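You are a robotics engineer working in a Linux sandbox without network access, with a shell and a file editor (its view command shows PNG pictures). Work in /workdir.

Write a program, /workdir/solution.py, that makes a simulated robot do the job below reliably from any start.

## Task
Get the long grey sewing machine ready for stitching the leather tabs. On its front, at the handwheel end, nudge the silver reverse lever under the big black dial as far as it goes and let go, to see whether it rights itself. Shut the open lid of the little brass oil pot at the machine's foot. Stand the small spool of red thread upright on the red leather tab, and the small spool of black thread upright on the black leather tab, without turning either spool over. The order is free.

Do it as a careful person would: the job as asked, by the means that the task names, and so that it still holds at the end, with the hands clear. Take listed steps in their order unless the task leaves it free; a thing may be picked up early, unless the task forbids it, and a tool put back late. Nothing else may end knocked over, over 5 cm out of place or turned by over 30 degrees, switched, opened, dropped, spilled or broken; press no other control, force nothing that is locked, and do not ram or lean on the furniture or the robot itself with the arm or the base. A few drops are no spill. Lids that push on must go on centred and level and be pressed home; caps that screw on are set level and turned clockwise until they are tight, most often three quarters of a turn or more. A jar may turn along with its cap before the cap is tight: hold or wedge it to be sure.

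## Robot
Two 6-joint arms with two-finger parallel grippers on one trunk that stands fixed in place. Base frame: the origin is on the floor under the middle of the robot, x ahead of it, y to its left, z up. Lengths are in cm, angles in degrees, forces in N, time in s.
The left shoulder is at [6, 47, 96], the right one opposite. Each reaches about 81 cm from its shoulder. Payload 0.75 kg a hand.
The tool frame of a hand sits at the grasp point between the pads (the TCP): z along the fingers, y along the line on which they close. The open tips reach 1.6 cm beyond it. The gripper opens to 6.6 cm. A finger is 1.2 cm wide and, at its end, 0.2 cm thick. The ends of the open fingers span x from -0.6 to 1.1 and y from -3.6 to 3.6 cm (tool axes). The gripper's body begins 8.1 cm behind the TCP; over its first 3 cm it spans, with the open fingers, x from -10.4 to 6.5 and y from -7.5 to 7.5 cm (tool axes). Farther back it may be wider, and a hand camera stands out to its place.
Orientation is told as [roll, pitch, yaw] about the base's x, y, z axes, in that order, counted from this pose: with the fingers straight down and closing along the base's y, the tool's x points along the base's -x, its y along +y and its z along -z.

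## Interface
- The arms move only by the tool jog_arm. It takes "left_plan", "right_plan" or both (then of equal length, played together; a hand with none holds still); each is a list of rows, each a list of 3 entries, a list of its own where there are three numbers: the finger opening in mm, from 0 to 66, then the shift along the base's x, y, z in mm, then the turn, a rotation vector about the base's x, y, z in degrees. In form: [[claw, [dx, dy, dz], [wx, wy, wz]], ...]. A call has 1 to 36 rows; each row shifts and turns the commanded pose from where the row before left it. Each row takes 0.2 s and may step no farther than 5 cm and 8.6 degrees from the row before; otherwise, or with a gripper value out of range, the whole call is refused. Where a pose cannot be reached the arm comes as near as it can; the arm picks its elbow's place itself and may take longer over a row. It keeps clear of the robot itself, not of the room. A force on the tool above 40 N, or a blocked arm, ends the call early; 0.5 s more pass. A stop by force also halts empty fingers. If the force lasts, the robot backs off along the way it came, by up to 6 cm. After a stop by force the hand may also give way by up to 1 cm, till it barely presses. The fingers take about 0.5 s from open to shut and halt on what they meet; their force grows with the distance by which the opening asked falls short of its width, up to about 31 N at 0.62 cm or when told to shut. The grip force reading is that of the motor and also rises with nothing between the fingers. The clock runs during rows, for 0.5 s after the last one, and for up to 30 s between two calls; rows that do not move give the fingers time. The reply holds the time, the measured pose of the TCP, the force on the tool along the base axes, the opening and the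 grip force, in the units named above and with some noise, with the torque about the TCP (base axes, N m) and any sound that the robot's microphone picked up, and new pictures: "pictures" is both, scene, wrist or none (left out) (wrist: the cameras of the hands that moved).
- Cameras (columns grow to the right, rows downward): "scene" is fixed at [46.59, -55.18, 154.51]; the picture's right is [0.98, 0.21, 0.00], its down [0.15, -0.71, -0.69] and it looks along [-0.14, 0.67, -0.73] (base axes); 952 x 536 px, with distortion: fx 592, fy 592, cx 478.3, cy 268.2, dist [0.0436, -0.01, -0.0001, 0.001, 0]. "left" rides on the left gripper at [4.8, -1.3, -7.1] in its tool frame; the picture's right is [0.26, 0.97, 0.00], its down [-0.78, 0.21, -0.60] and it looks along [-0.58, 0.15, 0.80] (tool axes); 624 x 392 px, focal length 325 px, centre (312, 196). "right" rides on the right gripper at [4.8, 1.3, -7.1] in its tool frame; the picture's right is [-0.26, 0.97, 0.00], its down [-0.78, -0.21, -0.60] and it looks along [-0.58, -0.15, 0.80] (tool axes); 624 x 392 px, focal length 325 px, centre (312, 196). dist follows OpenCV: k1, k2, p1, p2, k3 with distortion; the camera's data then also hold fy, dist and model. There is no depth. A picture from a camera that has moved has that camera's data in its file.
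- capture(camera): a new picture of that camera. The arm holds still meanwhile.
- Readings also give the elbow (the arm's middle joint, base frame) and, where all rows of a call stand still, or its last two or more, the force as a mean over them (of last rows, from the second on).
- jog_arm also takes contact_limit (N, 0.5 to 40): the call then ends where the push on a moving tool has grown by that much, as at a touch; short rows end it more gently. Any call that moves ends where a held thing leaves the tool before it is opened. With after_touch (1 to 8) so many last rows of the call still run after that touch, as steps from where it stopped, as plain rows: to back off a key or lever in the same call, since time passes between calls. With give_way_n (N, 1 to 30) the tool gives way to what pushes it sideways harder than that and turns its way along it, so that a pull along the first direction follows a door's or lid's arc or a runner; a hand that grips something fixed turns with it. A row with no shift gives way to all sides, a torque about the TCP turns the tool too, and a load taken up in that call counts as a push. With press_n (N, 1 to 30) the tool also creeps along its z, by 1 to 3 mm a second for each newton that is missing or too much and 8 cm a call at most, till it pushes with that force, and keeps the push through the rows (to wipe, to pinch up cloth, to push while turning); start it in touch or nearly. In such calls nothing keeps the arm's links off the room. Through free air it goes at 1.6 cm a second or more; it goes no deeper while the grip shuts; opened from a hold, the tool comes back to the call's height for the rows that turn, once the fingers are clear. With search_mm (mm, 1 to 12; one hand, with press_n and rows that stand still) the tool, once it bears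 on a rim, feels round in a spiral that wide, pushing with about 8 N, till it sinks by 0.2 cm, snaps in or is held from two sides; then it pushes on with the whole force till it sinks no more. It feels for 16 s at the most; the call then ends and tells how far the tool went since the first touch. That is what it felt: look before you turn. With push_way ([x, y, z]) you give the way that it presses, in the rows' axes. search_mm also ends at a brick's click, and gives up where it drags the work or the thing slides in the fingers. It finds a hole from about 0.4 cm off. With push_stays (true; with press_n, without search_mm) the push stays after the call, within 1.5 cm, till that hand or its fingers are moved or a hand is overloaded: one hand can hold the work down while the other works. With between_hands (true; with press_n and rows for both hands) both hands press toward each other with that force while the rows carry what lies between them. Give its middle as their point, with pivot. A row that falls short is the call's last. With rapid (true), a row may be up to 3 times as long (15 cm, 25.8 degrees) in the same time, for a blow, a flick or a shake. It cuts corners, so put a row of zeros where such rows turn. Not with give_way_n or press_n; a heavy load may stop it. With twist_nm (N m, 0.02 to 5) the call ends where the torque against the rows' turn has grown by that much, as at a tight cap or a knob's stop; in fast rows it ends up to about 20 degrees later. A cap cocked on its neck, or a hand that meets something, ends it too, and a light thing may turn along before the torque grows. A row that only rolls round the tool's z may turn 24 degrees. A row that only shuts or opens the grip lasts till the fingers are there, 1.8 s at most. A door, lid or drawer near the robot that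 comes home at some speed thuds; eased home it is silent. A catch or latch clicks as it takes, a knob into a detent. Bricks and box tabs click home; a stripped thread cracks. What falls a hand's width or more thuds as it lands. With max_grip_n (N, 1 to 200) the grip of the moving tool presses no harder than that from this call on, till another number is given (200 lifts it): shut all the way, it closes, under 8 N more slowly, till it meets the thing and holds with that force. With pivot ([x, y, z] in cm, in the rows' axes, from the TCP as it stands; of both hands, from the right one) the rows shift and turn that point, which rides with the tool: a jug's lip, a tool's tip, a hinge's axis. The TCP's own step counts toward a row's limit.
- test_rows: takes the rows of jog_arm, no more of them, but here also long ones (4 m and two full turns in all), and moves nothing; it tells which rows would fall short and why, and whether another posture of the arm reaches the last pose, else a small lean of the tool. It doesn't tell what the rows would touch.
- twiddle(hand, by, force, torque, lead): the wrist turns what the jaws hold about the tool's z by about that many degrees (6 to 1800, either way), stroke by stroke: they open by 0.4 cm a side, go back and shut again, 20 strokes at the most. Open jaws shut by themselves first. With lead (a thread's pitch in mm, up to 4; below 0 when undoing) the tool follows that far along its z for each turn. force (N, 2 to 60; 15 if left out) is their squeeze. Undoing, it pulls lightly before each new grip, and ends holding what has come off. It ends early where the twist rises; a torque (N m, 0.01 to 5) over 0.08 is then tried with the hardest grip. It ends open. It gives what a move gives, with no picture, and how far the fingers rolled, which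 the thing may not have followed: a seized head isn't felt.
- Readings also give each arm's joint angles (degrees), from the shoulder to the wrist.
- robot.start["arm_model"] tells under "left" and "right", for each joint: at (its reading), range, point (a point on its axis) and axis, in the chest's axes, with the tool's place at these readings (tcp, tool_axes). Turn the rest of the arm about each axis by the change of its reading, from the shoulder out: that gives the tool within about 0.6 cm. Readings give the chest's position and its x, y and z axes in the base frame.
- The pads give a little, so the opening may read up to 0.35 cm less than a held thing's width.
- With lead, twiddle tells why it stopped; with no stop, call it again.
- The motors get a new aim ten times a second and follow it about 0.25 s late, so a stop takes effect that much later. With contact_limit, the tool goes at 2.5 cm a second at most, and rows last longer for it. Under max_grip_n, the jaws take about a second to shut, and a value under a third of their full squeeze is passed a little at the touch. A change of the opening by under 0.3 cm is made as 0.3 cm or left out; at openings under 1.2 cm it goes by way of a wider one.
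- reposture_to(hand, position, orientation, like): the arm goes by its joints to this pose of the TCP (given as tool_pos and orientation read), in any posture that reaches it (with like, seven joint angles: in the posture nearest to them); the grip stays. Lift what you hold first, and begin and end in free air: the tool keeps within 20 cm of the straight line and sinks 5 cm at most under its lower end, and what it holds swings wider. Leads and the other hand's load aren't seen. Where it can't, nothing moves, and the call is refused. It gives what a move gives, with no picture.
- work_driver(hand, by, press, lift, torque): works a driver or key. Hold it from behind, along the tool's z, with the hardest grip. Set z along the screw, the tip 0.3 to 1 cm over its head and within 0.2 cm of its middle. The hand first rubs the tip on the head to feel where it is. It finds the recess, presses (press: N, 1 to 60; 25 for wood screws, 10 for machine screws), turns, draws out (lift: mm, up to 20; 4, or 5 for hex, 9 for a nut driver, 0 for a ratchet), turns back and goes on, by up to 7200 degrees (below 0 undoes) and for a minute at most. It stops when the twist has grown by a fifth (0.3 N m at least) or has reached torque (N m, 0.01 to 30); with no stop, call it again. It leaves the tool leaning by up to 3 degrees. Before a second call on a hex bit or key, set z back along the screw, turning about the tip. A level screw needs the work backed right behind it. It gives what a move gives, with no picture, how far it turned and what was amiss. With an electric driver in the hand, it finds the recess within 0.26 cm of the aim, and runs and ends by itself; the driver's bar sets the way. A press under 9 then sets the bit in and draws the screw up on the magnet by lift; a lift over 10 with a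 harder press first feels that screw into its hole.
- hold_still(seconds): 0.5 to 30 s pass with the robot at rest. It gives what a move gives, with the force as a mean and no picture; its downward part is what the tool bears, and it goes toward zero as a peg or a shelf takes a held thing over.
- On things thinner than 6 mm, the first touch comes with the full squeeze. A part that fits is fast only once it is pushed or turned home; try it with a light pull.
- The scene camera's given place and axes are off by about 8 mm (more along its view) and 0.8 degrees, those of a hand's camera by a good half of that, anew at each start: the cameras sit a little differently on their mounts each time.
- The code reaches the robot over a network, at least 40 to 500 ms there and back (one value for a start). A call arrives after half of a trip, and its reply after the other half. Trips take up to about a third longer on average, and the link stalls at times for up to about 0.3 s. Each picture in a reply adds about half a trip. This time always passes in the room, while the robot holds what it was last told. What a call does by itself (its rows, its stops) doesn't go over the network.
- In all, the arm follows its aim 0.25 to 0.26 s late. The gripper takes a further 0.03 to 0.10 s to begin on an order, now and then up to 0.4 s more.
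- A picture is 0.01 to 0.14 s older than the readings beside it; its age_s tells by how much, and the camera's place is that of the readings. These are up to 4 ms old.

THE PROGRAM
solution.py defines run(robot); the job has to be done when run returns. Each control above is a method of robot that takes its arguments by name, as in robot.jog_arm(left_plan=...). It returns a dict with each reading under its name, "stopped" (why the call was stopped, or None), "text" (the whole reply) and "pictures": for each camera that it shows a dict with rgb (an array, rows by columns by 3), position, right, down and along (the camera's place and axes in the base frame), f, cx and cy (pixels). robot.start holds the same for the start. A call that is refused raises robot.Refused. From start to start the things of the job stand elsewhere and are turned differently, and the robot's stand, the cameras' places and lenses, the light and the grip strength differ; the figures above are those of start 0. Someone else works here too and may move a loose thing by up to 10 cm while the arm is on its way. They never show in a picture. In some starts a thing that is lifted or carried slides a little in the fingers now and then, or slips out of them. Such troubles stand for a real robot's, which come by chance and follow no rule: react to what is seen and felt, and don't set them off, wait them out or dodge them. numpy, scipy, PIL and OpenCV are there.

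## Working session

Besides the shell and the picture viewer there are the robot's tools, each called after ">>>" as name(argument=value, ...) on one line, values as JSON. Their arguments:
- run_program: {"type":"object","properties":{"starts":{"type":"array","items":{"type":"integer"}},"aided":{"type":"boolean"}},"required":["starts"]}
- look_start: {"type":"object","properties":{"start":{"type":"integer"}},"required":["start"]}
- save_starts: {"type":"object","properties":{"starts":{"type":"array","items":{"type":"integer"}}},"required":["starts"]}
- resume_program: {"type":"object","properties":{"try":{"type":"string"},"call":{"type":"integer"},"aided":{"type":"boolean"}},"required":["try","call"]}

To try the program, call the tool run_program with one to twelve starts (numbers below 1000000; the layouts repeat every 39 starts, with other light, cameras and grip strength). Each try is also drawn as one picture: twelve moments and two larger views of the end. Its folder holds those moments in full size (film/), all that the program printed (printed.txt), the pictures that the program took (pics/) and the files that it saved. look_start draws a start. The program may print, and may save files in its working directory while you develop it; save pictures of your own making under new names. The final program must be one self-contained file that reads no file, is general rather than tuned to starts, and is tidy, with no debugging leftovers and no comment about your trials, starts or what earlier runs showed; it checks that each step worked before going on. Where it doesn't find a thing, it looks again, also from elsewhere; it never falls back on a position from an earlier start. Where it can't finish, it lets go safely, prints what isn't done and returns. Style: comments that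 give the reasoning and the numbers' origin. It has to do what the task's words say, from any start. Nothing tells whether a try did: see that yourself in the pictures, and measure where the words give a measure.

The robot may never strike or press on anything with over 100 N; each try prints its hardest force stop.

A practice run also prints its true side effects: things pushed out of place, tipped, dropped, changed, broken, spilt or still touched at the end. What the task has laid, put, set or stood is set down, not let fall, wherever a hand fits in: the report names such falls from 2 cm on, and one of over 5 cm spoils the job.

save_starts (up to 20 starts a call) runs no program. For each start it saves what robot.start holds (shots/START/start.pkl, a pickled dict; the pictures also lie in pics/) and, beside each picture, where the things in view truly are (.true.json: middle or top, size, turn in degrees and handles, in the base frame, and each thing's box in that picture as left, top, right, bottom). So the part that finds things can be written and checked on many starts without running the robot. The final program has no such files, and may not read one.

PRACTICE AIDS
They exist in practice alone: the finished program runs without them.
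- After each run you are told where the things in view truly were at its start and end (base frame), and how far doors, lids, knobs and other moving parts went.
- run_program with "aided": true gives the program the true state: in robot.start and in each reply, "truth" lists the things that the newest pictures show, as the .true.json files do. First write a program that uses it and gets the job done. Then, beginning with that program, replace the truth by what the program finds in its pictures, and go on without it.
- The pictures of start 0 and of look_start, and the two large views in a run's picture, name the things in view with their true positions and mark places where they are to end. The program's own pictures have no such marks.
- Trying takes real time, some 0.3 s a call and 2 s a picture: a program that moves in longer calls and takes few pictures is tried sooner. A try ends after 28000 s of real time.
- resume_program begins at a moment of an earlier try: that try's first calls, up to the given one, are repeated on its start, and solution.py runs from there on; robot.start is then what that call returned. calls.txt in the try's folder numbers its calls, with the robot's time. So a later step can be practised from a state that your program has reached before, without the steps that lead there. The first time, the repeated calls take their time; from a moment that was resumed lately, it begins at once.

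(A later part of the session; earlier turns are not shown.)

View /workdir/view/z.png

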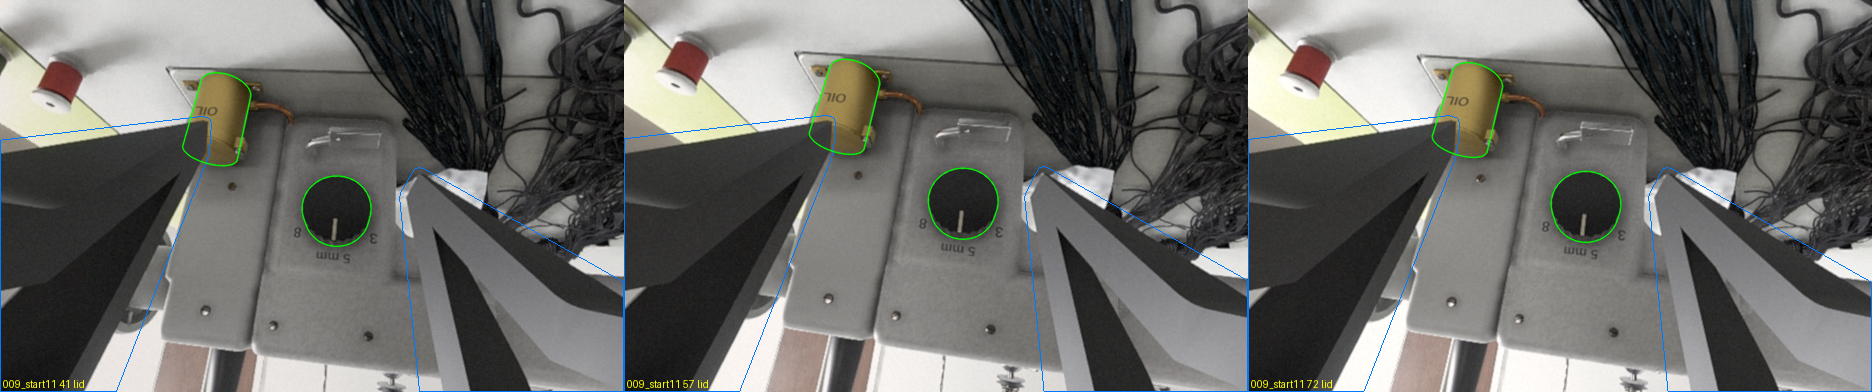

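```bash
cd /workdir && wc -l dev/p*.py && cat dev/p1_vision.py
```

```text
   38 dev/p0_debug.py
  471 dev/p1_vision.py
  150 dev/p2_room.py
  139 dev/p3_hand.py
  445 dev/p4_task.py
 1243 total
"""Ready the sewing machine: try the reverse lever, shut the oil pot, stand the spools on their tabs.

Lengths are in cm and angles in degrees, in the base frame unless said otherwise.

The hands lie some degrees and millimetres from where the motors say, so nothing is reached
for blindly. Each thing is found by fitting its outline in a hand camera's picture; its known
size gives its distance, and the look is repeated from closer by, where the error no longer tells.
"""
import copy
import itertools
from collections import namedtuple

import cv2
import numpy as np
from scipy.ndimage import map_coordinates
from scipy.spatial.transform import Rotation

X, Y, UP = np.eye(3)
DEBUG = []


# ---------------------------------------------------------------------------------------------
# Shapes
# ---------------------------------------------------------------------------------------------

def turn(vector):
    """The rotation matrix of a rotation vector in degrees."""
    return Rotation.from_rotvec(vector, degrees=True).as_matrix()


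def turn_between(old, new):
    """The rotation vector, in degrees, that takes the axes `old` to `new`."""
    return Rotation.from_matrix(new @ old.T).as_rotvec(degrees=True)


def unit(vectors):
    return vectors / np.maximum(np.linalg.norm(vectors, axis=-1, keepdims=True), 1e-9)


def ring(middle, axis, radius, count=36):
    """Points on a circle about `axis`."""
    first = unit(np.cross(axis, [0.36, 0.48, 0.8]))
    second = np.cross(unit(axis), first)
    angles = np.linspace(0, 2 * np.pi, count, endpoint=False)[:, None]
    return middle + radius * (np.cos(angles) * first + np.sin(angles) * second)


def cylinder(one_end, other_end, radius):
    axis = other_end - one_end
    return np.vstack([ring(one_end, axis, radius), ring(other_end, axis, radius)])


def grid(*values):
    return np.array(list(itertools.product(*values)), float)


# A convex body, given by points, that shows higher (sign 1) or lower (sign -1) than its
# surroundings in one layer of a picture. In a list of parts, the earlier ones hide the later.
Part = namedtuple("Part", "points layer sign")

# The sizes below were measured in close pictures; they are the things' own, not places.
# The machine's are told from the table top under the middle of the oil pot. The robot faces the
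# machine's front squarely, so x runs into that front and y from the handwheel to the needle.
POT_RADIUS, POT_FOOT, POT_RIM, LID_TOP = 2.24, 0.25, 6.5, 6.78
LID_HINGE = np.array([0.0, 2.56, 6.6])       # the hinge runs along x
DIAL_FACE = np.array([0.6, 10.86, 10.5])
DIAL_RADIUS, DIAL_DEPTH = 2.68, 1.8
LEVER_PIVOT = np.array([4.7, 11.86, 5.0])    # the lever turns about y, its paddle going down
PADDLE = np.array([-1.0, 11.86, 5.45])       # the middle of its top, which is 2.2 by 3.8
SPOOL_RADIUS, SPOOL_HEIGHT = 1.4, 4.3
THREAD_RADIUS = 1.28
# Half a spool's profile, as distance from its end and radius; the two halves are alike.
FLANGE_PROFILE = [(0.0, SPOOL_RADIUS), (0.37, SPOOL_RADIUS), (0.53, 1.0)]
THREAD_PROFILE = [(0.53, 1.0), (0.72, THREAD_RADIUS)]
BORE_RADIUS = 0.29
TAB_LENGTH, TAB_WIDTH, TAB_THICKNESS = 11.0, 6.0, 0.3
FULL_OPEN = 6.6

# A finger, in tool axes, as cross-sections: z, then its span in x, then its span outward
# from the pad. The tip lies 1.6 beyond the TCP, a little to the camera's side of it.
FINGER = [(1.6, (-0.15, 0.85), (0.03, 0.18)),
          (-1.0, (-1.04, 1.36), (0.26, 1.37)),
          (-5.0, (-2.7, 2.3), (0.2, 3.5))]


def finger(side, opening, sections=FINGER):
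    """The corners of one finger (side 1 or -1), in tool axes."""
    return np.vstack([grid(span, side * (opening / 2 + np.array(out)), [z])
                      for z, span, out in sections])


def machine_parts(origin, pot_top):
    return [Part(origin + cylinder(POT_FOOT * UP, pot_top * UP, POT_RADIUS), "brass", 1),
            Part(origin + cylinder(DIAL_FACE, DIAL_FACE + DIAL_DEPTH * X, DIAL_RADIUS), "light", -1)]


def spool_parts(foot, axis=UP):
    """Bore, upper flange, thread and lower flange. Red thread is dark in green light, too."""
    circle = ring(0.0, axis, 1.0)

    def from_foot(profile):
        return np.vstack([foot + height * axis + radius * circle for height, radius in profile])

    def from_top(profile):
        return from_foot([(SPOOL_HEIGHT - depth, radius) for depth, radius in profile])

    return [Part(from_top([(0.0, BORE_RADIUS)]), "light", -1),
            Part(from_top(FLANGE_PROFILE), "light", 1),
            Part(np.vstack([from_top(THREAD_PROFILE), from_foot(THREAD_PROFILE)]), "light", -1),
            Part(from_foot(FLANGE_PROFILE), "light", 1)]


def tab_parts(colour, middle, yaw):
    """The tab as a rectangle with corners rounded by 0.8, its length along `yaw`."""
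    corner = 0.8
    shape = np.vstack([ring(point, UP, corner, 16) for point in grid(
        np.array([-1, 1]) * (TAB_LENGTH / 2 - corner), np.array([-1, 1]) * (TAB_WIDTH / 2 - corner),
        [0, -TAB_THICKNESS])])
    points = middle + shape @ turn(yaw * UP).T
    return [Part(points, "red", 1) if colour == "red" else Part(points, "light", -1)]


# ---------------------------------------------------------------------------------------------
# Pictures, and fitting outlines in them
# ---------------------------------------------------------------------------------------------

class Picture:
    """A hand camera's picture, with the camera at `eye` and its right, down, along in `axes`."""

    def __init__(self, data, eye, axes, pivot):
        self.eye, self.axes, self.pivot = eye, axes, pivot
        self.focal = data["f"]
        self.centre = np.array([data["cx"], data["cy"]]) - 0.5
        rgb = cv2.GaussianBlur(data["rgb"].astype(np.float32), (0, 0), 0.7)
        # Table and machine are near white: the palest sixth of the picture gives exposure and cast.
        palest = rgb.min(axis=2)
        rgb = rgb / rgb[palest >= np.percentile(palest, 84)].mean(axis=0)
        red, green, blue = np.moveaxis(np.log(rgb + 0.06), 2, 0)   # 0.06 damps grain in the dark
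        self.layers = {
            "light": rgb[..., 1],
            "shade": green,
            "red": red - green,
            # Brass has green over blue like the yellow table leaf, but red over green as well.
            "brass": green - blue + 1.5 * np.minimum(red - green, 0.25),
        }
        self.hidden = np.zeros(palest.shape, np.uint8)

    def project(self, points, lean=None):
        """Pixels of points; `lean` turns the camera about the TCP by that rotation vector."""
        if lean is not None:
            points = self.pivot + (points - self.pivot) @ turn(lean)
        local = (points - self.eye) @ self.axes.T
        return local[..., :2] / np.maximum(local[..., 2:], 0.5) * self.focal + self.centre

    def hide(self, points):
        """Leave out what a convex body covers, with a rim for blur and small errors."""
        hull = cv2.convexHull(np.round(self.project(points)).astype(np.int32))
        cv2.fillConvexPoly(self.hidden, hull, 1)
        cv2.polylines(self.hidden, [hull], True, 1, 9)

    def shows(self, pixels):
        height, width = self.hidden.shape
        column, row = np.moveaxis(np.round(pixels).astype(int), -1, 0)
        inside = (column >= 2) & (column < width - 2) & (row >= 2) & (row < height - 2)
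        return inside & (self.hidden[row.clip(0, height - 1), column.clip(0, width - 1)] == 0)

    def read(self, layer, pixels):
        return map_coordinates(self.layers[layer], [pixels[..., 1], pixels[..., 0]],
                               order=1, mode="nearest")

    def probe(self, layer, points, lean=None):
        """The layer's values where these points show, masked where they don't."""
        pixels = self.project(points, lean)
        return np.ma.array(self.read(layer, pixels), mask=~self.shows(pixels))

    def rays(self, chosen, step):
        """Directions through every step-th pixel that is chosen and not hidden."""
        row, column = np.nonzero((chosen & (self.hidden == 0))[::step, ::step])
        flat = (np.c_[column, row] * step - self.centre) / self.focal
        return unit(np.c_[flat, np.ones(len(flat))] @ self.axes)

    def on_level(self, chosen, step, height, farthest):
        """Where those rays meet the level plane at `height`, up to a distance."""
        rays = self.rays(chosen, step)
        length = (height - self.eye[2]) / np.minimum(rays[:, 2], -1e-6)
        return (self.eye + length[:, None] * rays)[(length > 0) & (length < farthest)]


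def trace(picture, parts, lean):
    """Samples along the parts' visible outlines, each tied to a point between two corners.

    Gives the corners' indices (into all the parts' points), the share of the way between them,
    the outward normals and the part's number; and for each part the share of it that shows.
    """
    rows, in_view, hulls, offset = [], [], [], 0
    for number, part in enumerate(parts):
        pixels = picture.project(part.points, lean)
        first = cv2.convexHull(pixels.astype(np.float32), returnPoints=False)[:, 0]
        second = np.roll(first, -1)
        edges = pixels[second] - pixels[first]
        lengths = np.linalg.norm(edges, axis=1)
        normals = unit(edges[:, ::-1] * [1, -1])
        count = int(np.clip(lengths.sum() / 3, 8, 64))
        along = (np.arange(count) + 0.5) / count * lengths.sum()
        edge = np.searchsorted(np.cumsum(lengths), along)
        share = 1 - (np.cumsum(lengths)[edge] - along) / np.maximum(lengths[edge], 1e-9)
        samples = pixels[first[edge]] + share[:, None] * edges[edge]
        free = np.ones(count, bool)
        for corners, outward in hulls:
            free &= ((samples[:, None] - corners) * outward).sum(axis=2).max(axis=1) > 1.5
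        keep = free & picture.shows(samples)
        in_view.append(keep.sum() / max(free.sum(), 1))
        rows.append((offset + first[edge][keep], offset + second[edge][keep], share[keep, None],
                     normals[edge][keep], np.full(keep.sum(), number)))
        hulls.append((pixels[first], normals))
        offset += len(part.points)
    return [np.concatenate(column) for column in zip(*rows)], np.array(in_view)


def nearest_edges(picture, part, pixels, normals, reach):
    """For each sample, how far along its normal the part's edge lies, and how strong it is."""
    steps = np.arange(-reach - 1, reach + 1.01, 0.5)
    values = part.sign * picture.read(part.layer, pixels[:, None] + steps[:, None] * normals[:, None])
    drop, steps = values[:, :-4] - values[:, 4:], steps[2:-2]
    best = (drop * np.exp(-0.7 * (steps / reach) ** 2)).argmax(axis=1).clip(1, len(steps) - 2)
    before, peak, after = (drop[np.arange(len(best)), best + k] for k in (-1, 0, 1))
    bend = np.minimum(before - 2 * peak + after, -1e-6)
    return steps[best] + 0.5 * np.clip(0.5 * (before - after) / bend, -1, 1), peak


# values: the shape's numbers; lean: the hand's turn beyond what was assumed; in_view and
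# matched: for each part, the share of its outline that shows, and of that, that lies on an edge.
Fit = namedtuple("Fit", "values lean in_view matched")


def fit_outlines(picture, shape, guess, spread, lean_spread, reach):
    """Adjust the numbers of `shape(values)` till its parts' outlines lie on the picture's edges.

    `spread` is how far each number may be expected to be off, `lean_spread` the same for the
    hand's direction, and `reach` (cm) how far from the outlines edges are sought at first.
    """
    prior = np.r_[np.zeros(3), guess]
    spread = np.r_[np.full(3, lean_spread), spread]
    state = prior.copy()
    distance = np.linalg.norm(shape(guess)[0].points.mean(axis=0) - picture.eye)
    for shrink in (1, 0.8, 0.6, 0.45, 0.3, 0.2, 0.1, 0):
        window = max(3.0, shrink * reach * picture.focal / distance)
        parts = shape(state[3:])
        (first, second, share, normals, owner), in_view = trace(picture, parts, state[:3])

        def pixels_at(trial):
            points = np.vstack([part.points for part in shape(trial[3:])])
            return picture.project(points[first] * (1 - share) + points[second] * share, trial[:3])

        pixels = pixels_at(state)
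        offset, strength = np.zeros((2, len(owner)))
        for number, part in enumerate(parts):
            own = owner == number
            offset[own], strength[own] = nearest_edges(picture, part, pixels[own], normals[own], window)
        slopes = np.stack([((pixels_at(state + step) - pixels) * normals).sum(axis=1) / 1e-3
                           for step in 1e-3 * np.eye(len(state))], axis=1)
        change = np.zeros(len(state))
        for _ in range(4):
            # Faint and far-off edges count little. Neighbours err alike, hence 2 px a sample.
            miss = offset - slopes @ change
            weight = np.clip(strength / 0.15, 0, 1) / (1 + (3 * miss / window) ** 2) / 2.0 ** 2
            change = np.linalg.solve(slopes.T @ (weight[:, None] * slopes) + np.diag(spread ** -2.0),
                                     slopes.T @ (weight * offset) - (state - prior) / spread ** 2)
        state = state + change
    good = (np.abs(offset - slopes @ change) < 1.5) & (strength > 0.03)
    matched = [good[owner == number].sum() / max((owner == number).sum(), 1) for number in range(len(parts))]
    return Fit(state[3:], state[:3], in_view, np.array(matched))


def best_apart(places, scores, least, apart, count):
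    """Indices of the best-scoring places, no two of them closer than `apart`."""
    scores, chosen = np.ma.filled(scores, -np.inf).copy(), []
    while len(chosen) < count and len(scores) and scores.max() > least:
        chosen.append(scores.argmax())
        scores[np.linalg.norm(places - places[chosen[-1]], axis=1) < apart] = -np.inf
    return chosen


# ---------------------------------------------------------------------------------------------
# Finding the things: a few probes score every likely place, then the outlines confirm the best
# ---------------------------------------------------------------------------------------------

def find_camera_shift(picture):
    """How far the camera sits from its given place on the hand, judged by the open fingertips.

    The picture is in tool axes. Gives the shift and the share of the tips' outlines matched.
    """
    def shape(shift):
        return [Part(finger(side, FULL_OPEN, FINGER[:2]) - shift, "light", -1) for side in (1, -1)]

    (first, second, share, normals, _), _ = trace(picture, shape(np.zeros(3)), None)
    points = np.vstack([part.points for part in shape(np.zeros(3))])
    real = np.maximum(points[first, 2], points[second, 2]) > 0   # not the cut across the finger
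    samples = (points[first] * (1 - share) + points[second] * share)[real][::2]
    normals = normals[real][::2]
    shifts = grid(*[np.arange(-1.4, 1.41, 0.1)] * 3)             # the mount errs by 0.35 each way
    pixels = picture.project(samples - shifts[:, None])
    contrast = picture.read("shade", pixels + 3 * normals) - picture.read("shade", pixels - 3 * normals)
    best = shifts[contrast.clip(-0.5, 0.5).mean(axis=1).argmax()]
    for side in (1, -1):
        picture.hide(finger(side, FULL_OPEN, FINGER[1:]) - best)
    fit = fit_outlines(picture, shape, best, np.full(3, 0.5), 0.01, 0.15)
    return fit.values, fit.matched.min()


def fit_machine(picture, pot_top, guess, spread, lean_spread, least_in_view=0.45):
    fit = fit_outlines(picture, lambda origin: machine_parts(origin, pot_top), guess,
                       np.full(3, spread), lean_spread, 0.6 + 0.3 * spread)
    DEBUG.append(("machine", fit.matched, fit.in_view))
    return fit if fit.in_view.min() > least_in_view and fit.matched.min() > 0.55 else None


def find_machine(picture, pot_top, lean_spread):
    """The fit of the brass pot with the black dial beside it, or None."""
    rays = picture.rays(picture.layers["brass"] > 0.75, 3)
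    if not len(rays):
        return None
    rays = rays[::1 + len(rays) // 1500]
    middles = (picture.eye + np.geomspace(11, 75, 36)[:, None, None] * rays).reshape(-1, 3)
    origins = middles - 3.4 * UP
    across = unit(np.cross(UP, middles - picture.eye))[:, None]
    inner, outer = (middles[:, None] + offsets[:, :1] * across + offsets[:, 1:] * UP for offsets in
                    (grid([-1.6, 0, 1.6], [-3, -1, 1]), grid([-3.2, 3.2], [-1, 1])))
    pot = picture.probe("brass", inner).clip(0, 0.9).mean(axis=1) - picture.probe("brass", outer).mean(axis=1)
    face = picture.probe("shade", origins[:, None] + ring(DIAL_FACE, X, 1.4, 6))
    wall = picture.probe("shade", origins[:, None] + ring(DIAL_FACE + X, X, 4.0, 8))
    dial = (wall.mean(axis=1) - face.mean(axis=1) - wall.std(axis=1) / 2).clip(-1, 1.2)
    for index in best_apart(origins, pot + dial, 0.7, 2.0, 5):
        fit = fit_machine(picture, pot_top, origins[index], 3.0, lean_spread)
        if fit:
            return fit
    return None


def lever_swing(before, after):
    """By how many degrees the lever is lower in the picture `after` than in `before`, or None.
    Silver on grey has no clear outline, so the glints on and around the paddle are matched."""
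    patch = PADDLE + grid(np.linspace(-1.5, 1.0, 26), np.linspace(-1.6, 1.6, 9), [0])
    pattern, angles = before.probe("light", patch), np.arange(-4, 27)
    swung = LEVER_PIVOT + (patch - LEVER_PIVOT) @ turn(angles[:, None] * Y)
    likeness = np.ma.filled([np.ma.corrcoef(pattern, seen)[0, 1] for seen in after.probe("light", swung)], 0)
    DEBUG.append(("lever", likeness))
    return angles[likeness.argmax()] if likeness.max() > 0.5 else None


def lid_looks_shut(picture):
    """No brass stands above the pot, and its mouth is no dark hole."""
    above = picture.probe("brass", grid([0], np.arange(-2, 5, 0.15), np.arange(9, 12.5, 0.3)))
    mouth = picture.probe("shade", grid(np.linspace(-1.2, 1.2, 7), np.linspace(-1.2, 1.2, 7), [POT_RIM]))
    wall = picture.probe("shade", grid([-POT_RADIUS], np.linspace(-1, 1, 5), [1, 2, 5]))
    DEBUG.append(("lid", above.count() / above.size, (above > 0.75).mean(), mouth.count() / mouth.size, (mouth < np.ma.median(wall) - 0.5).mean()))
    return bool(above.count() > above.size / 2 and (above > 0.75).mean() < 0.01
                and mouth.count() > mouth.size / 3 and (mouth < np.ma.median(wall) - 0.5).mean() < 0.15)


def spool_scores(picture, feet):
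    """How much each place looks like a standing spool: dark thread between white flanges."""
    toward = unit((picture.eye - feet) * [1, 1, 0])
    across = np.cross(UP, toward)

    def shade(offsets):
        offsets = np.array(offsets)
        return picture.probe("shade", feet[:, None] + offsets[:, :1] * toward[:, None]
                             + offsets[:, 1:2] * across[:, None] + offsets[:, 2:] * UP)

    thread = shade([(out, side, height) for out, side in ((1.24, 0), (0.9, 0.85), (0.9, -0.85))
                    for height in (1.5, 2.5)]).max(axis=1)
    top = shade(ring(SPOOL_HEIGHT * UP, UP, 0.9, 6)).min(axis=1)
    foot = shade([(1.35, 0.35, 0.3), (1.35, -0.35, 0.3)]).mean(axis=1)
    sides = shade([(0, 1.9, 2.0), (0, -1.9, 2.0)]).min(axis=1)
    bore = shade([(0, 0, SPOOL_HEIGHT)])[:, 0]
    extras = sum(np.ma.filled(gain.clip(-0.6, 0.6), 0.0) for gain in (foot - thread, sides - thread, top - bore))
    return (top - thread).clip(-1, 0.9) + 0.5 * extras


def thread_colour(picture, foot, lean):
    """'red' or 'black' by the side of the thread that faces the camera; None if it is neither."""
    toward = unit((picture.eye - foot) * [1, 1, 0])
    points = np.array([foot + THREAD_RADIUS * turn(angle * UP) @ toward + height * UP
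                       for angle in (-40, 0, 40) for height in (1.5, 2.0, 2.5)])
    red, brass, light = (np.ma.median(picture.probe(layer, points, lean)) for layer in ("red", "brass", "light"))
    if red is np.ma.masked:
        return None
    return "red" if red > 0.3 else "black" if red < 0.15 and brass < 0.4 and light < 0.55 else None


def fit_spool(picture, colour, guess, lean_spread):
    """The foot of the spool of this colour, if it stands about there; else None."""
    fit = fit_outlines(picture, spool_parts, guess, [2, 2, 0.8], lean_spread, 0.6)
    DEBUG.append((colour, fit.matched, fit.in_view))
    shaped = fit.in_view[1:3].min() > 0.6 and max(fit.matched[2], fit.matched[1::2].mean()) > 0.6
    return fit.values if shaped and thread_colour(picture, fit.values, fit.lean) == colour else None


def fit_held_spool(picture, foot, axis):
    """Foot and axis of the spool in the fingers, from about where it should be; else None."""
    def axis_of(values):
        return turn(np.r_[values[3:], 0]) @ axis

    whole = copy.copy(picture)
    whole.hidden = np.zeros_like(picture.hidden)   # from the camera, the spool is before the fingers
    fit = fit_outlines(whole, lambda values: spool_parts(values[:3], axis_of(values)),
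                       np.r_[foot, 0, 0], [1, 1, 1, 10, 10], 0.01, 0.6)
    DEBUG.append(("held", fit.matched, fit.in_view))
    return (fit.values[:3], axis_of(fit.values)) if fit.matched[1:].mean() > 0.5 else None


def find_spools(picture, lean_spread):
    """The feet of the standing spools in the picture, by colour."""
    found = {}
    # Any dark pixel may be the thread's near side, half way up.
    sides = picture.on_level(picture.layers["light"] < 0.6, 2, 2.0, 45)
    feet = sides - 2.0 * UP - THREAD_RADIUS * unit((picture.eye - sides) * [1, 1, 0])
    for index in best_apart(feet, spool_scores(picture, feet), 0.9, 2.0, 6):
        colour = thread_colour(picture, feet[index], None)
        if colour and colour not in found:
            foot = fit_spool(picture, colour, feet[index], lean_spread)
            if foot is not None:
                found[colour] = foot
    return found


Tab = namedtuple("Tab", "middle yaw")   # the middle of its upper face; the way its length runs


def fit_tab(picture, colour, guess, lean_spread, least_in_view):
    fit = fit_outlines(picture, lambda values: tab_parts(colour, values[:3], values[3]),
                       np.r_[guess.middle, guess.yaw], [2, 2, 0.6, 15], lean_spread, 1.2)
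    if fit.in_view[0] < least_in_view or fit.matched[0] < 0.6:
        return None
    # Its face must have the colour and be even, which tells it from the bundle of black cords.
    tab = Tab(fit.values[:3], fit.values[3])
    face = tab.middle + grid(np.linspace(-4.6, 4.6, 24), np.linspace(-2.2, 2.2, 12), [0]) @ turn(tab.yaw * UP).T
    red, shade = (picture.probe(layer, face, fit.lean).compressed() for layer in ("red", "shade"))
    if len(red) < 20:
        return None
    grain = np.median(np.abs(np.diff(shade)))
    DEBUG.append((colour, np.median(red), np.median(shade), grain, fit.matched[0], fit.in_view[0]))
    coloured = np.median(red) > 0.25 if colour == "red" else -0.1 < np.median(red) < 0.2 and np.median(shade) < -0.4
    return tab if coloured and grain < 0.05 else None


def find_tab(picture, colour, lean_spread):
    """The leather tab of this colour, or None."""
    layer, sign = ("red", 1) if colour == "red" else ("shade", -1)
    likely = picture.layers["red"] > 0.25
    if colour == "black":
        likely = (picture.layers["light"] < 0.6) & (picture.layers["red"] < 0.2)
    middles = picture.on_level(likely, 5, TAB_THICKNESS, 55)
    places = np.array([np.r_[middle, yaw] for middle in middles[::1 + len(middles) // 3000]
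                       for yaw in range(0, 180, 15)]).reshape(-1, 4)
    if not len(places):
        return None
    axes = np.transpose(turn(places[:, 3:] * UP), (0, 2, 1))
    # Probes lie about 0.8 within and without the tab's edge. Leather is even; the cords are not.
    inner = grid([-4.6, -2.3, 0, 2.3, 4.6], [-2.1, 0, 2.1], [0])
    outer = np.vstack([grid([-4.5, -1.5, 1.5, 4.5], [-3.9, 3.9], [0]), grid([-6.4, 6.4], [-2, 0, 2], [0])])
    within, without = (sign * picture.probe(layer, places[:, None, :3] + offsets @ axes)
                       for offsets in (inner, outer))
    contrast = (np.ma.median(within, axis=1)[:, None] - without).clip(-0.3, 0.6)
    scores = contrast.sum(axis=1) / len(outer) - np.abs(within - within.mean(axis=1)[:, None]).mean(axis=1)
    for index in best_apart(places[:, :3], scores, 0.12, 3.0, 4):
        tab = fit_tab(picture, colour, Tab(places[index, :3], places[index, 3]), lean_spread, 0.7)
        if tab:
            return tab
    return None
```

```bash
cd /workdir && cat dev/p0_debug.py dev/p2_room.py dev/p3_hand.py
```

```text
import pickle, time
LOG, PICS, NOTES = [], [], []
import io
DBG = io.StringIO()
def dbg(*a):
    print(file=DBG, *[np.round(x, 2).tolist() if isinstance(x, (np.ndarray, float)) else x for x in a])
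TRUE = {}
def truth_line(rep):
    o = []
    for x in rep.get('truth', []):
        if x['name'] == 'reverse lever':
            TRUE['o'] = np.array(x['pivot']) - [4.7, 8.36, 5]
    origin = TRUE.get('o', np.zeros(3))
    for x in rep.get("truth", []):
        if x["name"] in ("reverse lever", "oil reservoir lid"):
            o.append(f"{x['name'][:3]}={x['now']}")
        if x["name"] == "thread spool":
            o.append(f"sp{np.round(x['centre'] - origin, 1).tolist()}t{x['tilt']}".replace(" ", ""))
    return " ".join(o)
def dbg_jog(h):
    r = h.reply
    dbg("  jog", h.side[0], len(LOG) - 2, "t", r["time_s"], "tcp", h.tcp, "lag", h.aim - h.tcp, "rot", np.round(turn_between(h.told_axes, h.aim_axes)).astype(int), "F", np.round(r[h.side + "_wrist_force"]).astype(int), "w", h.width,
        "j", np.round(r[h.side + "_joint angles"][4:]).astype(int), r["stopped"] or "", [v for k, v in r.items() if "reach" in k] or "", [l for l in r["text"].split("\n") if "sound" in l or "hear" in l] or "", truth_line(r))
def keep_picture(h, reply):
    if PICS and PICS[-1][4] == len(LOG) - 2 and PICS[-1][0] == h.side:
        return
    r = dict(reply); r["pictures"] = {h.side: dict(reply["pictures"][h.side])}
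    PICS.append((h.side, r, h.camera_shift, h.lean, len(LOG) - 2, {"origin": h.origin}))
def tag(**k):
    PICS[-1][-1].update(k)
def dump():
    open('dbg.txt', 'w').write(DBG.getvalue())
    for p in PICS:
        c = p[1]["pictures"][p[0]]
        c["rgb"] = cv2.imencode(".png", c["rgb"])[1]
    pickle.dump(([(s, {k: v for k, v in r.items() if k != "pictures"}) for s, r in LOG], PICS), open("log.pkl", "wb"))


# ---------------------------------------------------------------------------------------------
# Room for the hand: the arms keep clear of the robot only, so the rest is reckoned here
# ---------------------------------------------------------------------------------------------

class Trouble(Exception):
    """A step cannot go on; the text says why."""


FINGERS_DOWN = np.diag([-1.0, 1.0, -1.0])
TIPS = np.array([0.35, 0.0, 1.6])   # the middle of the shut fingertips, in tool axes
# By the arm's model: from the wrist to the TCP; upper arm and forearm, which are about equal.
HAND_LENGTH, ARM_LENGTH = 20.0, 60.6

# A box between two corners, or, with an axis (0, 1 or 2), the cylinder that fills that box.
Solid = namedtuple("Solid", "low high axis")

MACHINE_SOLIDS = [Solid((2.6, -4.9, 0), (16.2, 17, 8.2), None),       # foot
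                  Solid((2.6, -2.9, 0), (16.2, 90, 22.5), None),      # pillar and arm
                  Solid((2.5, -10.8, 11), (13.3, -7.6, 21.8), 1),     # handwheel
                  Solid((4.7, -7.6, 13.2), (11.1, -2.9, 19.6), 1),    # its hub
                  Solid((0.6, 8.1, 7.8), (2.6, 13.6, 13.2), 0)]       # dial
FITTING_SOLIDS = [Solid((-2.3, -2.3, 0), (2.3, 2.3, 7.0), 2),         # oil pot
                  Solid((-2.1, 8, 4.6), (2.6, 13.8, 5.5), None)]      # lever
OPEN_LID_SOLID = Solid((-2.3, 2.3, 6), (2.3, 4.8, 12.4), None)

# The hand behind its fingers, in tool axes.
HAND_BOXES = [((-3.8, -7.5, -11.5), (2.5, 7.5, -8.1)),       # rails
              ((2.5, -2.8, -9.5), (6.5, 2.8, -6.6)),         # camera
              ((-9.6, -2.3, -14.0), (-3.8, 2.3, -8.9)),      # the housing opposite it
              ((-10.7, -2.3, -13.0), (-9.6, 2.3, -10.6)),    # and that housing's nose
              ((-4.0, -4.0, -23.0), (4.0, 4.0, -11.5))]      # wrist


def pointing(yaw, tilt):
    """Tool axes with the fingers tilted from straight down toward `yaw`, closing level."""
    return turn(yaw * UP) @ turn(-tilt * Y) @ FINGERS_DOWN


def spool_solid(foot):
    return Solid(foot - SPOOL_RADIUS * (X + Y), foot + SPOOL_RADIUS * (X + Y) + SPOOL_HEIGHT * UP, 2)


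def hand_points(opening):
    """Points over the hand's surface, in tool axes, close enough that no spool fits between."""
    points = []
    for low, high in HAND_BOXES:
        box = grid(*[np.linspace(a, b, int((b - a) / 1.8) + 2) for a, b in zip(low, high)])
        points.append(box[((box == low) | (box == high)).any(axis=1)])
    for side in (1, -1):
        corners = finger(side, opening, FINGER + [(-8.1, *FINGER[-1][1:])]).reshape(-1, 4, 3)
        edges = np.linspace(corners[:-1], corners[1:], 4).reshape(-1, 4, 3)
        points += [edges.reshape(-1, 3), (edges + edges[:, [1, 3, 0, 2]]).reshape(-1, 3) / 2]
    return np.vstack(points)


def clearance(points, solids):
    """The least distance from any of the points to any of the solids; below 0 inside one."""
    least = np.inf
    for low, high, axis in solids:
        offset, half = points - np.add(low, high) / 2, np.subtract(high, low) / 2
        outside = np.abs(offset) - half
        if axis is not None:
            radial = np.linalg.norm(np.delete(offset, axis, -1), axis=-1) - half[axis - 1]
            outside = np.stack([outside[..., axis], radial], axis=-1)
        distance = np.linalg.norm(outside.clip(0), axis=-1) + outside.max(axis=-1).clip(None, 0)
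        least = min(least, distance.min())
    return least


def in_plain_view(picture, foot, solids):
    """Whether a spool standing there would be near, whole in the picture and behind nothing."""
    outline = cylinder(foot, foot + SPOOL_HEIGHT * UP, SPOOL_RADIUS + 0.5)
    return (np.linalg.norm(foot - picture.eye) < 35 and picture.shows(picture.project(outline)).all()
            and clearance(np.linspace(picture.eye, foot + UP, 30), solids) > SPOOL_RADIUS)


def ease(hand, positions, axes):
    """The arm's least margin over these poses of the TCP, in cm of reach or 3 to 10 degrees of a
    joint. It is 0 a little short of each limit, and where the wrist comes within 12 degrees of
    straight: there the joints on either side of it would have to whirl round."""
    axes = axes @ hand.lean.T
    wrists = positions - HAND_LENGTH * axes[..., 2] - hand.shoulder
    reach = np.linalg.norm(wrists, axis=1, keepdims=True)
    slope = np.arcsin(wrists[:, 2:] / reach) - np.arccos((reach / ARM_LENGTH).clip(0, 1))
    outward = unit(wrists * [1, 1, 0])
    forearm, level = np.cos(slope) * outward + np.sin(slope) * UP, np.cross(UP, outward)
    from_forearm = np.stack([np.cross(level, forearm), level, forearm], axis=1) @ axes
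    twist, bend, roll = np.abs(Rotation.from_matrix(from_forearm).as_euler("ZYZ", degrees=True)).T
    return min(ARM_LENGTH - 1.5 - reach.max(), reach.min() - 16, (bend.min() - 12) / 3,
               (120 - bend.max()) / 3, (160 - twist.max()) / 10, (165 - roll.max()) / 10)


Stance = namedtuple("Stance", "merit room yaw tilt")


def best_stance(hand, stops, points, solids, tilt, asides):
    """The best yaw for a hand so tilted, whose TCP has to pass through `stops(yaw, tilt)`.

    Room and ease count up to 3 cm, well over what the looks leave in doubt. Beyond that, the
    hand had best point away from its shoulder; `asides` are the turns from there to be tried.
    """
    best = Stance(-np.inf, -np.inf, 0.0, tilt)
    outward = stops(0.0, tilt)[0] - hand.shoulder
    for aside in sorted(asides, key=abs):
        yaw = np.degrees(np.arctan2(outward[1], outward[0])) + aside
        axes, path = pointing(yaw, tilt), stops(yaw, tilt)
        margin = ease(hand, path, axes)
        cost = 0.015 * abs(aside) + 0.3 * max(3.0 - margin, 0)
        if margin > 0 and 3.0 - cost > best.merit:
            room = clearance(path[:, None] + points @ axes.T, solids)
            best = max(best, Stance(min(room, 3.0) - cost, room, yaw, tilt))
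    return best


def route(hand, position, axes, points, solids, level=False):
    """Poses 4 cm and 12 degrees apart at most, on the shortest way there with one corner that
    leaves 2.5 cm of room and some ease, or as much as its ends do. Unless the hand has to stay
    `level`, the corner may be raised, with the fingers lowered to keep the wrist bent."""
    def margins(path, turned):
        cloud = path[:, None] + points @ np.transpose(turned, (0, 2, 1))
        return np.array([clearance(np.vstack([cloud, (cloud[1:] + cloud[:-1]) / 2]), solids),
                         ease(hand, path, turned)])

    def leg(start, start_axes, end, end_axes):
        rotation = turn_between(start_axes, end_axes)
        count = int(max(np.linalg.norm(end - start) / 4, np.linalg.norm(rotation) / 12)) + 1
        shares = np.arange(1, count + 1)[:, None] / count
        return start + shares * (end - start), turn(shares * rotation) @ start_axes

    at_ends = np.minimum(margins(hand.tcp[None], hand.axes[None]), margins(position[None], axes[None]))
    wanted = np.minimum([2.5, 1.0], at_ends - 0.3)
    halfway = turn(turn_between(hand.axes, axes) / 2) @ hand.axes
    spread = np.arange(-20, 21, 5)
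    detours = grid(spread, spread, [0], [0]) if level else grid(spread, spread, [0, 7], [0, 25])
    best, best_spare = None, np.full(2, -np.inf)
    for *offset, lowering in detours[np.argsort(np.linalg.norm(detours * [1, 1, 1, 0.2], axis=1))]:
        corner = (hand.tcp + position) / 2 + offset, turn(lowering * halfway[:, 1]) @ halfway
        path, turned = map(np.concatenate, zip(leg(hand.tcp, hand.axes, *corner), leg(*corner, position, axes)))
        if ease(hand, path, turned) - wanted[1] > best_spare.min():
            spare = margins(np.vstack([hand.tcp, path]), np.vstack([[hand.axes], turned])) - wanted
            if spare.min() > best_spare.min():
                best, best_spare = list(zip(path, turned)), spare
                dbg("  route", np.array(offset), lowering, spare + wanted)
        if best_spare.min() >= 0:
            return best
    if (best_spare + wanted < [0.5, -1.0]).any():
        raise Trouble(f"there is no free way for the {hand.side} hand")
    return best


# ---------------------------------------------------------------------------------------------
# The hands
# ---------------------------------------------------------------------------------------------

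class Hand:
    """One arm with its camera. Places are told from `origin`, which is where this hand last saw
    the machine; axes given to it and taken from it are the hand's true ones."""

    def __init__(self, robot, side):
        self.robot, self.side = robot, side
        start = robot.start
        self.origin = np.zeros(3)
        self.shoulder = np.add(start["chest position"], start["arm_model"][side]["point"][1])
        # Turns from straight out of the shoulder toward facing the machine squarely.
        self.squarer = np.arange(20, 70, 10) * np.sign(self.shoulder[1])
        self.lean = np.eye(3)           # from the axes that the motors tell to the true ones
        self.lean_spread = 3.0          # how well that is known: 2 to 6 degrees to begin with
        self.camera_shift, self.camera_match, self.palest = np.zeros(3), 0.0, None
        self.opening = FULL_OPEN
        self.note(start)
        self.aim, self.aim_axes = self.tcp, self.told_axes      # the commanded pose
        self.picture()

    def note(self, reply):
        LOG.append((self.side, reply))  # DEBUG
        self.reply = reply
        self.tcp = reply[self.side + "_tool_pos"] - self.origin
        angles = reply[self.side + "_orientation"]
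        self.told_axes = Rotation.from_euler("xyz", angles, degrees=True).as_matrix() @ FINGERS_DOWN
        self.width = reply[self.side + "_gripper_width"]
        self.force = np.linalg.norm(reply[self.side + "_wrist_force"])

    @property
    def axes(self):
        return self.told_axes @ self.lean

    @property
    def tips(self):
        return self.tcp + self.axes @ TIPS

    @property
    def holds(self):
        # The thread is 2.56 thick, the flanges 2.8, and the pads read up to 0.35 less.
        return self.opening == 0 and 1.9 < self.width < 3.2

    def picture(self):
        """The picture of the last reply."""
        data = self.reply["pictures"][self.side]
        given_eye = self.told_axes.T @ (data["position"] - self.origin - self.tcp)
        view = np.array([data["right"], data["down"], data["along"]]) @ self.told_axes
        if self.camera_match < 0.85 and self.width > FULL_OPEN - 0.1:
            # The fingers stay dark while the ground behind them changes, so the palest value
            # that each pixel has had shows them best.
            self.palest = data["rgb"] if self.palest is None else np.maximum(self.palest, data["rgb"])
            shift, match = find_camera_shift(Picture(dict(data, rgb=self.palest), given_eye, view, np.zeros(3)))
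            if match > self.camera_match:
                self.camera_shift, self.camera_match = shift, match
            dbg(self.side, "camera", shift, match)
        self.eye = given_eye + self.camera_shift
        picture = Picture(data, self.tcp + self.axes @ self.eye, view @ self.axes.T, self.tcp)
        for side in (1, -1):
            picture.hide(self.tcp + finger(side, self.width) @ self.axes.T)
        keep_picture(self, self.reply)  # DEBUG
        return picture

    def look(self):
        # A resting row, unlike capture, brings the hand's pose along with the picture.
        self.play(self.rest_rows(), pictures="wrist")
        return self.picture()

    def move_origin(self, shift):
        self.origin, self.shoulder = self.origin + shift, self.shoulder - shift
        self.tcp, self.aim = self.tcp - shift, self.aim - shift

    def learn(self, fit):
        """Take over what a fit of the machine tells of its place and of the hand's lean."""
        dbg("M", self.side, self.origin + fit.values, fit.values, fit.lean, fit.in_view, fit.matched)
        self.move_origin(fit.values)
        self.lean, self.lean_spread = self.told_axes.T @ turn(fit.lean) @ self.axes, 1.5

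    def play(self, rows, **options):
        """Run rows, 36 to a call."""
        for first in range(0, len(rows), 36):
            try:
                self.note(self.robot.jog_arm(**{self.side + "_plan": rows[first:first + 36]}, **options))
                fault = self.reply["stopped"] or "out of reach" in self.reply["text"] and "out of reach"
            except self.robot.Refused as refusal:
                fault = f"refused: {refusal}"
            dbg_jog(self)
            if fault:
                self.aim, self.aim_axes = self.tcp, self.told_axes
                raise Trouble(f"the {self.side} hand's move ended early ({fault})")

    def rows_to(self, position, axes=None, step=3.0):
        """Rows for a straight move of the commanded pose, `step` cm and 6 degrees at most each."""
        told = self.aim_axes if axes is None else axes @ self.lean.T
        shift, rotation = position - self.aim, turn_between(self.aim_axes, told)
        count = int(max(1, np.ceil(np.linalg.norm(shift) / step), np.ceil(np.linalg.norm(rotation) / 6)))
        self.aim, self.aim_axes = np.array(position, float), told
        return [[10 * self.opening, (10 * shift / count).tolist(), (rotation / count).tolist()]] * count

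    def rest_rows(self):
        return [[10 * self.opening, [0, 0, 0], [0, 0, 0]]]

    def go(self, position, axes=None, step=3.0):
        self.play(self.rows_to(position, axes, step))

    def settle(self, position, within, axes=None):
        """Bring the hand itself there: the soft joints trail, so the command moves by the miss."""
        for _ in range(4):
            miss = position - self.tcp
            if np.linalg.norm(miss) < within:
                return
            if np.linalg.norm(self.aim - self.tcp) > 4.5:   # more than friction and load explain
                raise Trouble(f"something holds the {self.side} hand back")
            # Sticking joints come loose with a jerk, so the command goes a little short.
            self.go(self.aim + miss - 0.08 * unit(miss), axes, step=0.8)

    def press_down(self, step, beyond, lowest, share=0.2):
        """Sink by steps till the command has gone `beyond` cm with the hand following by less than
        that share of each; False if it sinks to the height `lowest` instead. The arm yields a cm
        to 9 N, and unlike the force reading, the stalling is not blurred by the joints' friction."""
        start, free = self.tcp, min(self.aim[2], self.tcp[2] - 0.3)
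        drift = np.zeros(3)
        while self.tcp[2] > lowest:
            if free - self.aim[2] > beyond - 0.01 or self.force > 33:   # calls end at 40 N
                return True
            height = self.tcp[2]
            self.go(self.aim - step * UP - drift / 2, step=0.25)
            drift = np.zeros(3)
            if height - self.tcp[2] > share * step:
                free, drift = self.aim[2], (self.tcp - start) * [1, 1, 0]
        return False

    def grip(self, opening, **options):
        self.opening = opening
        self.play(self.rest_rows(), **options)
```

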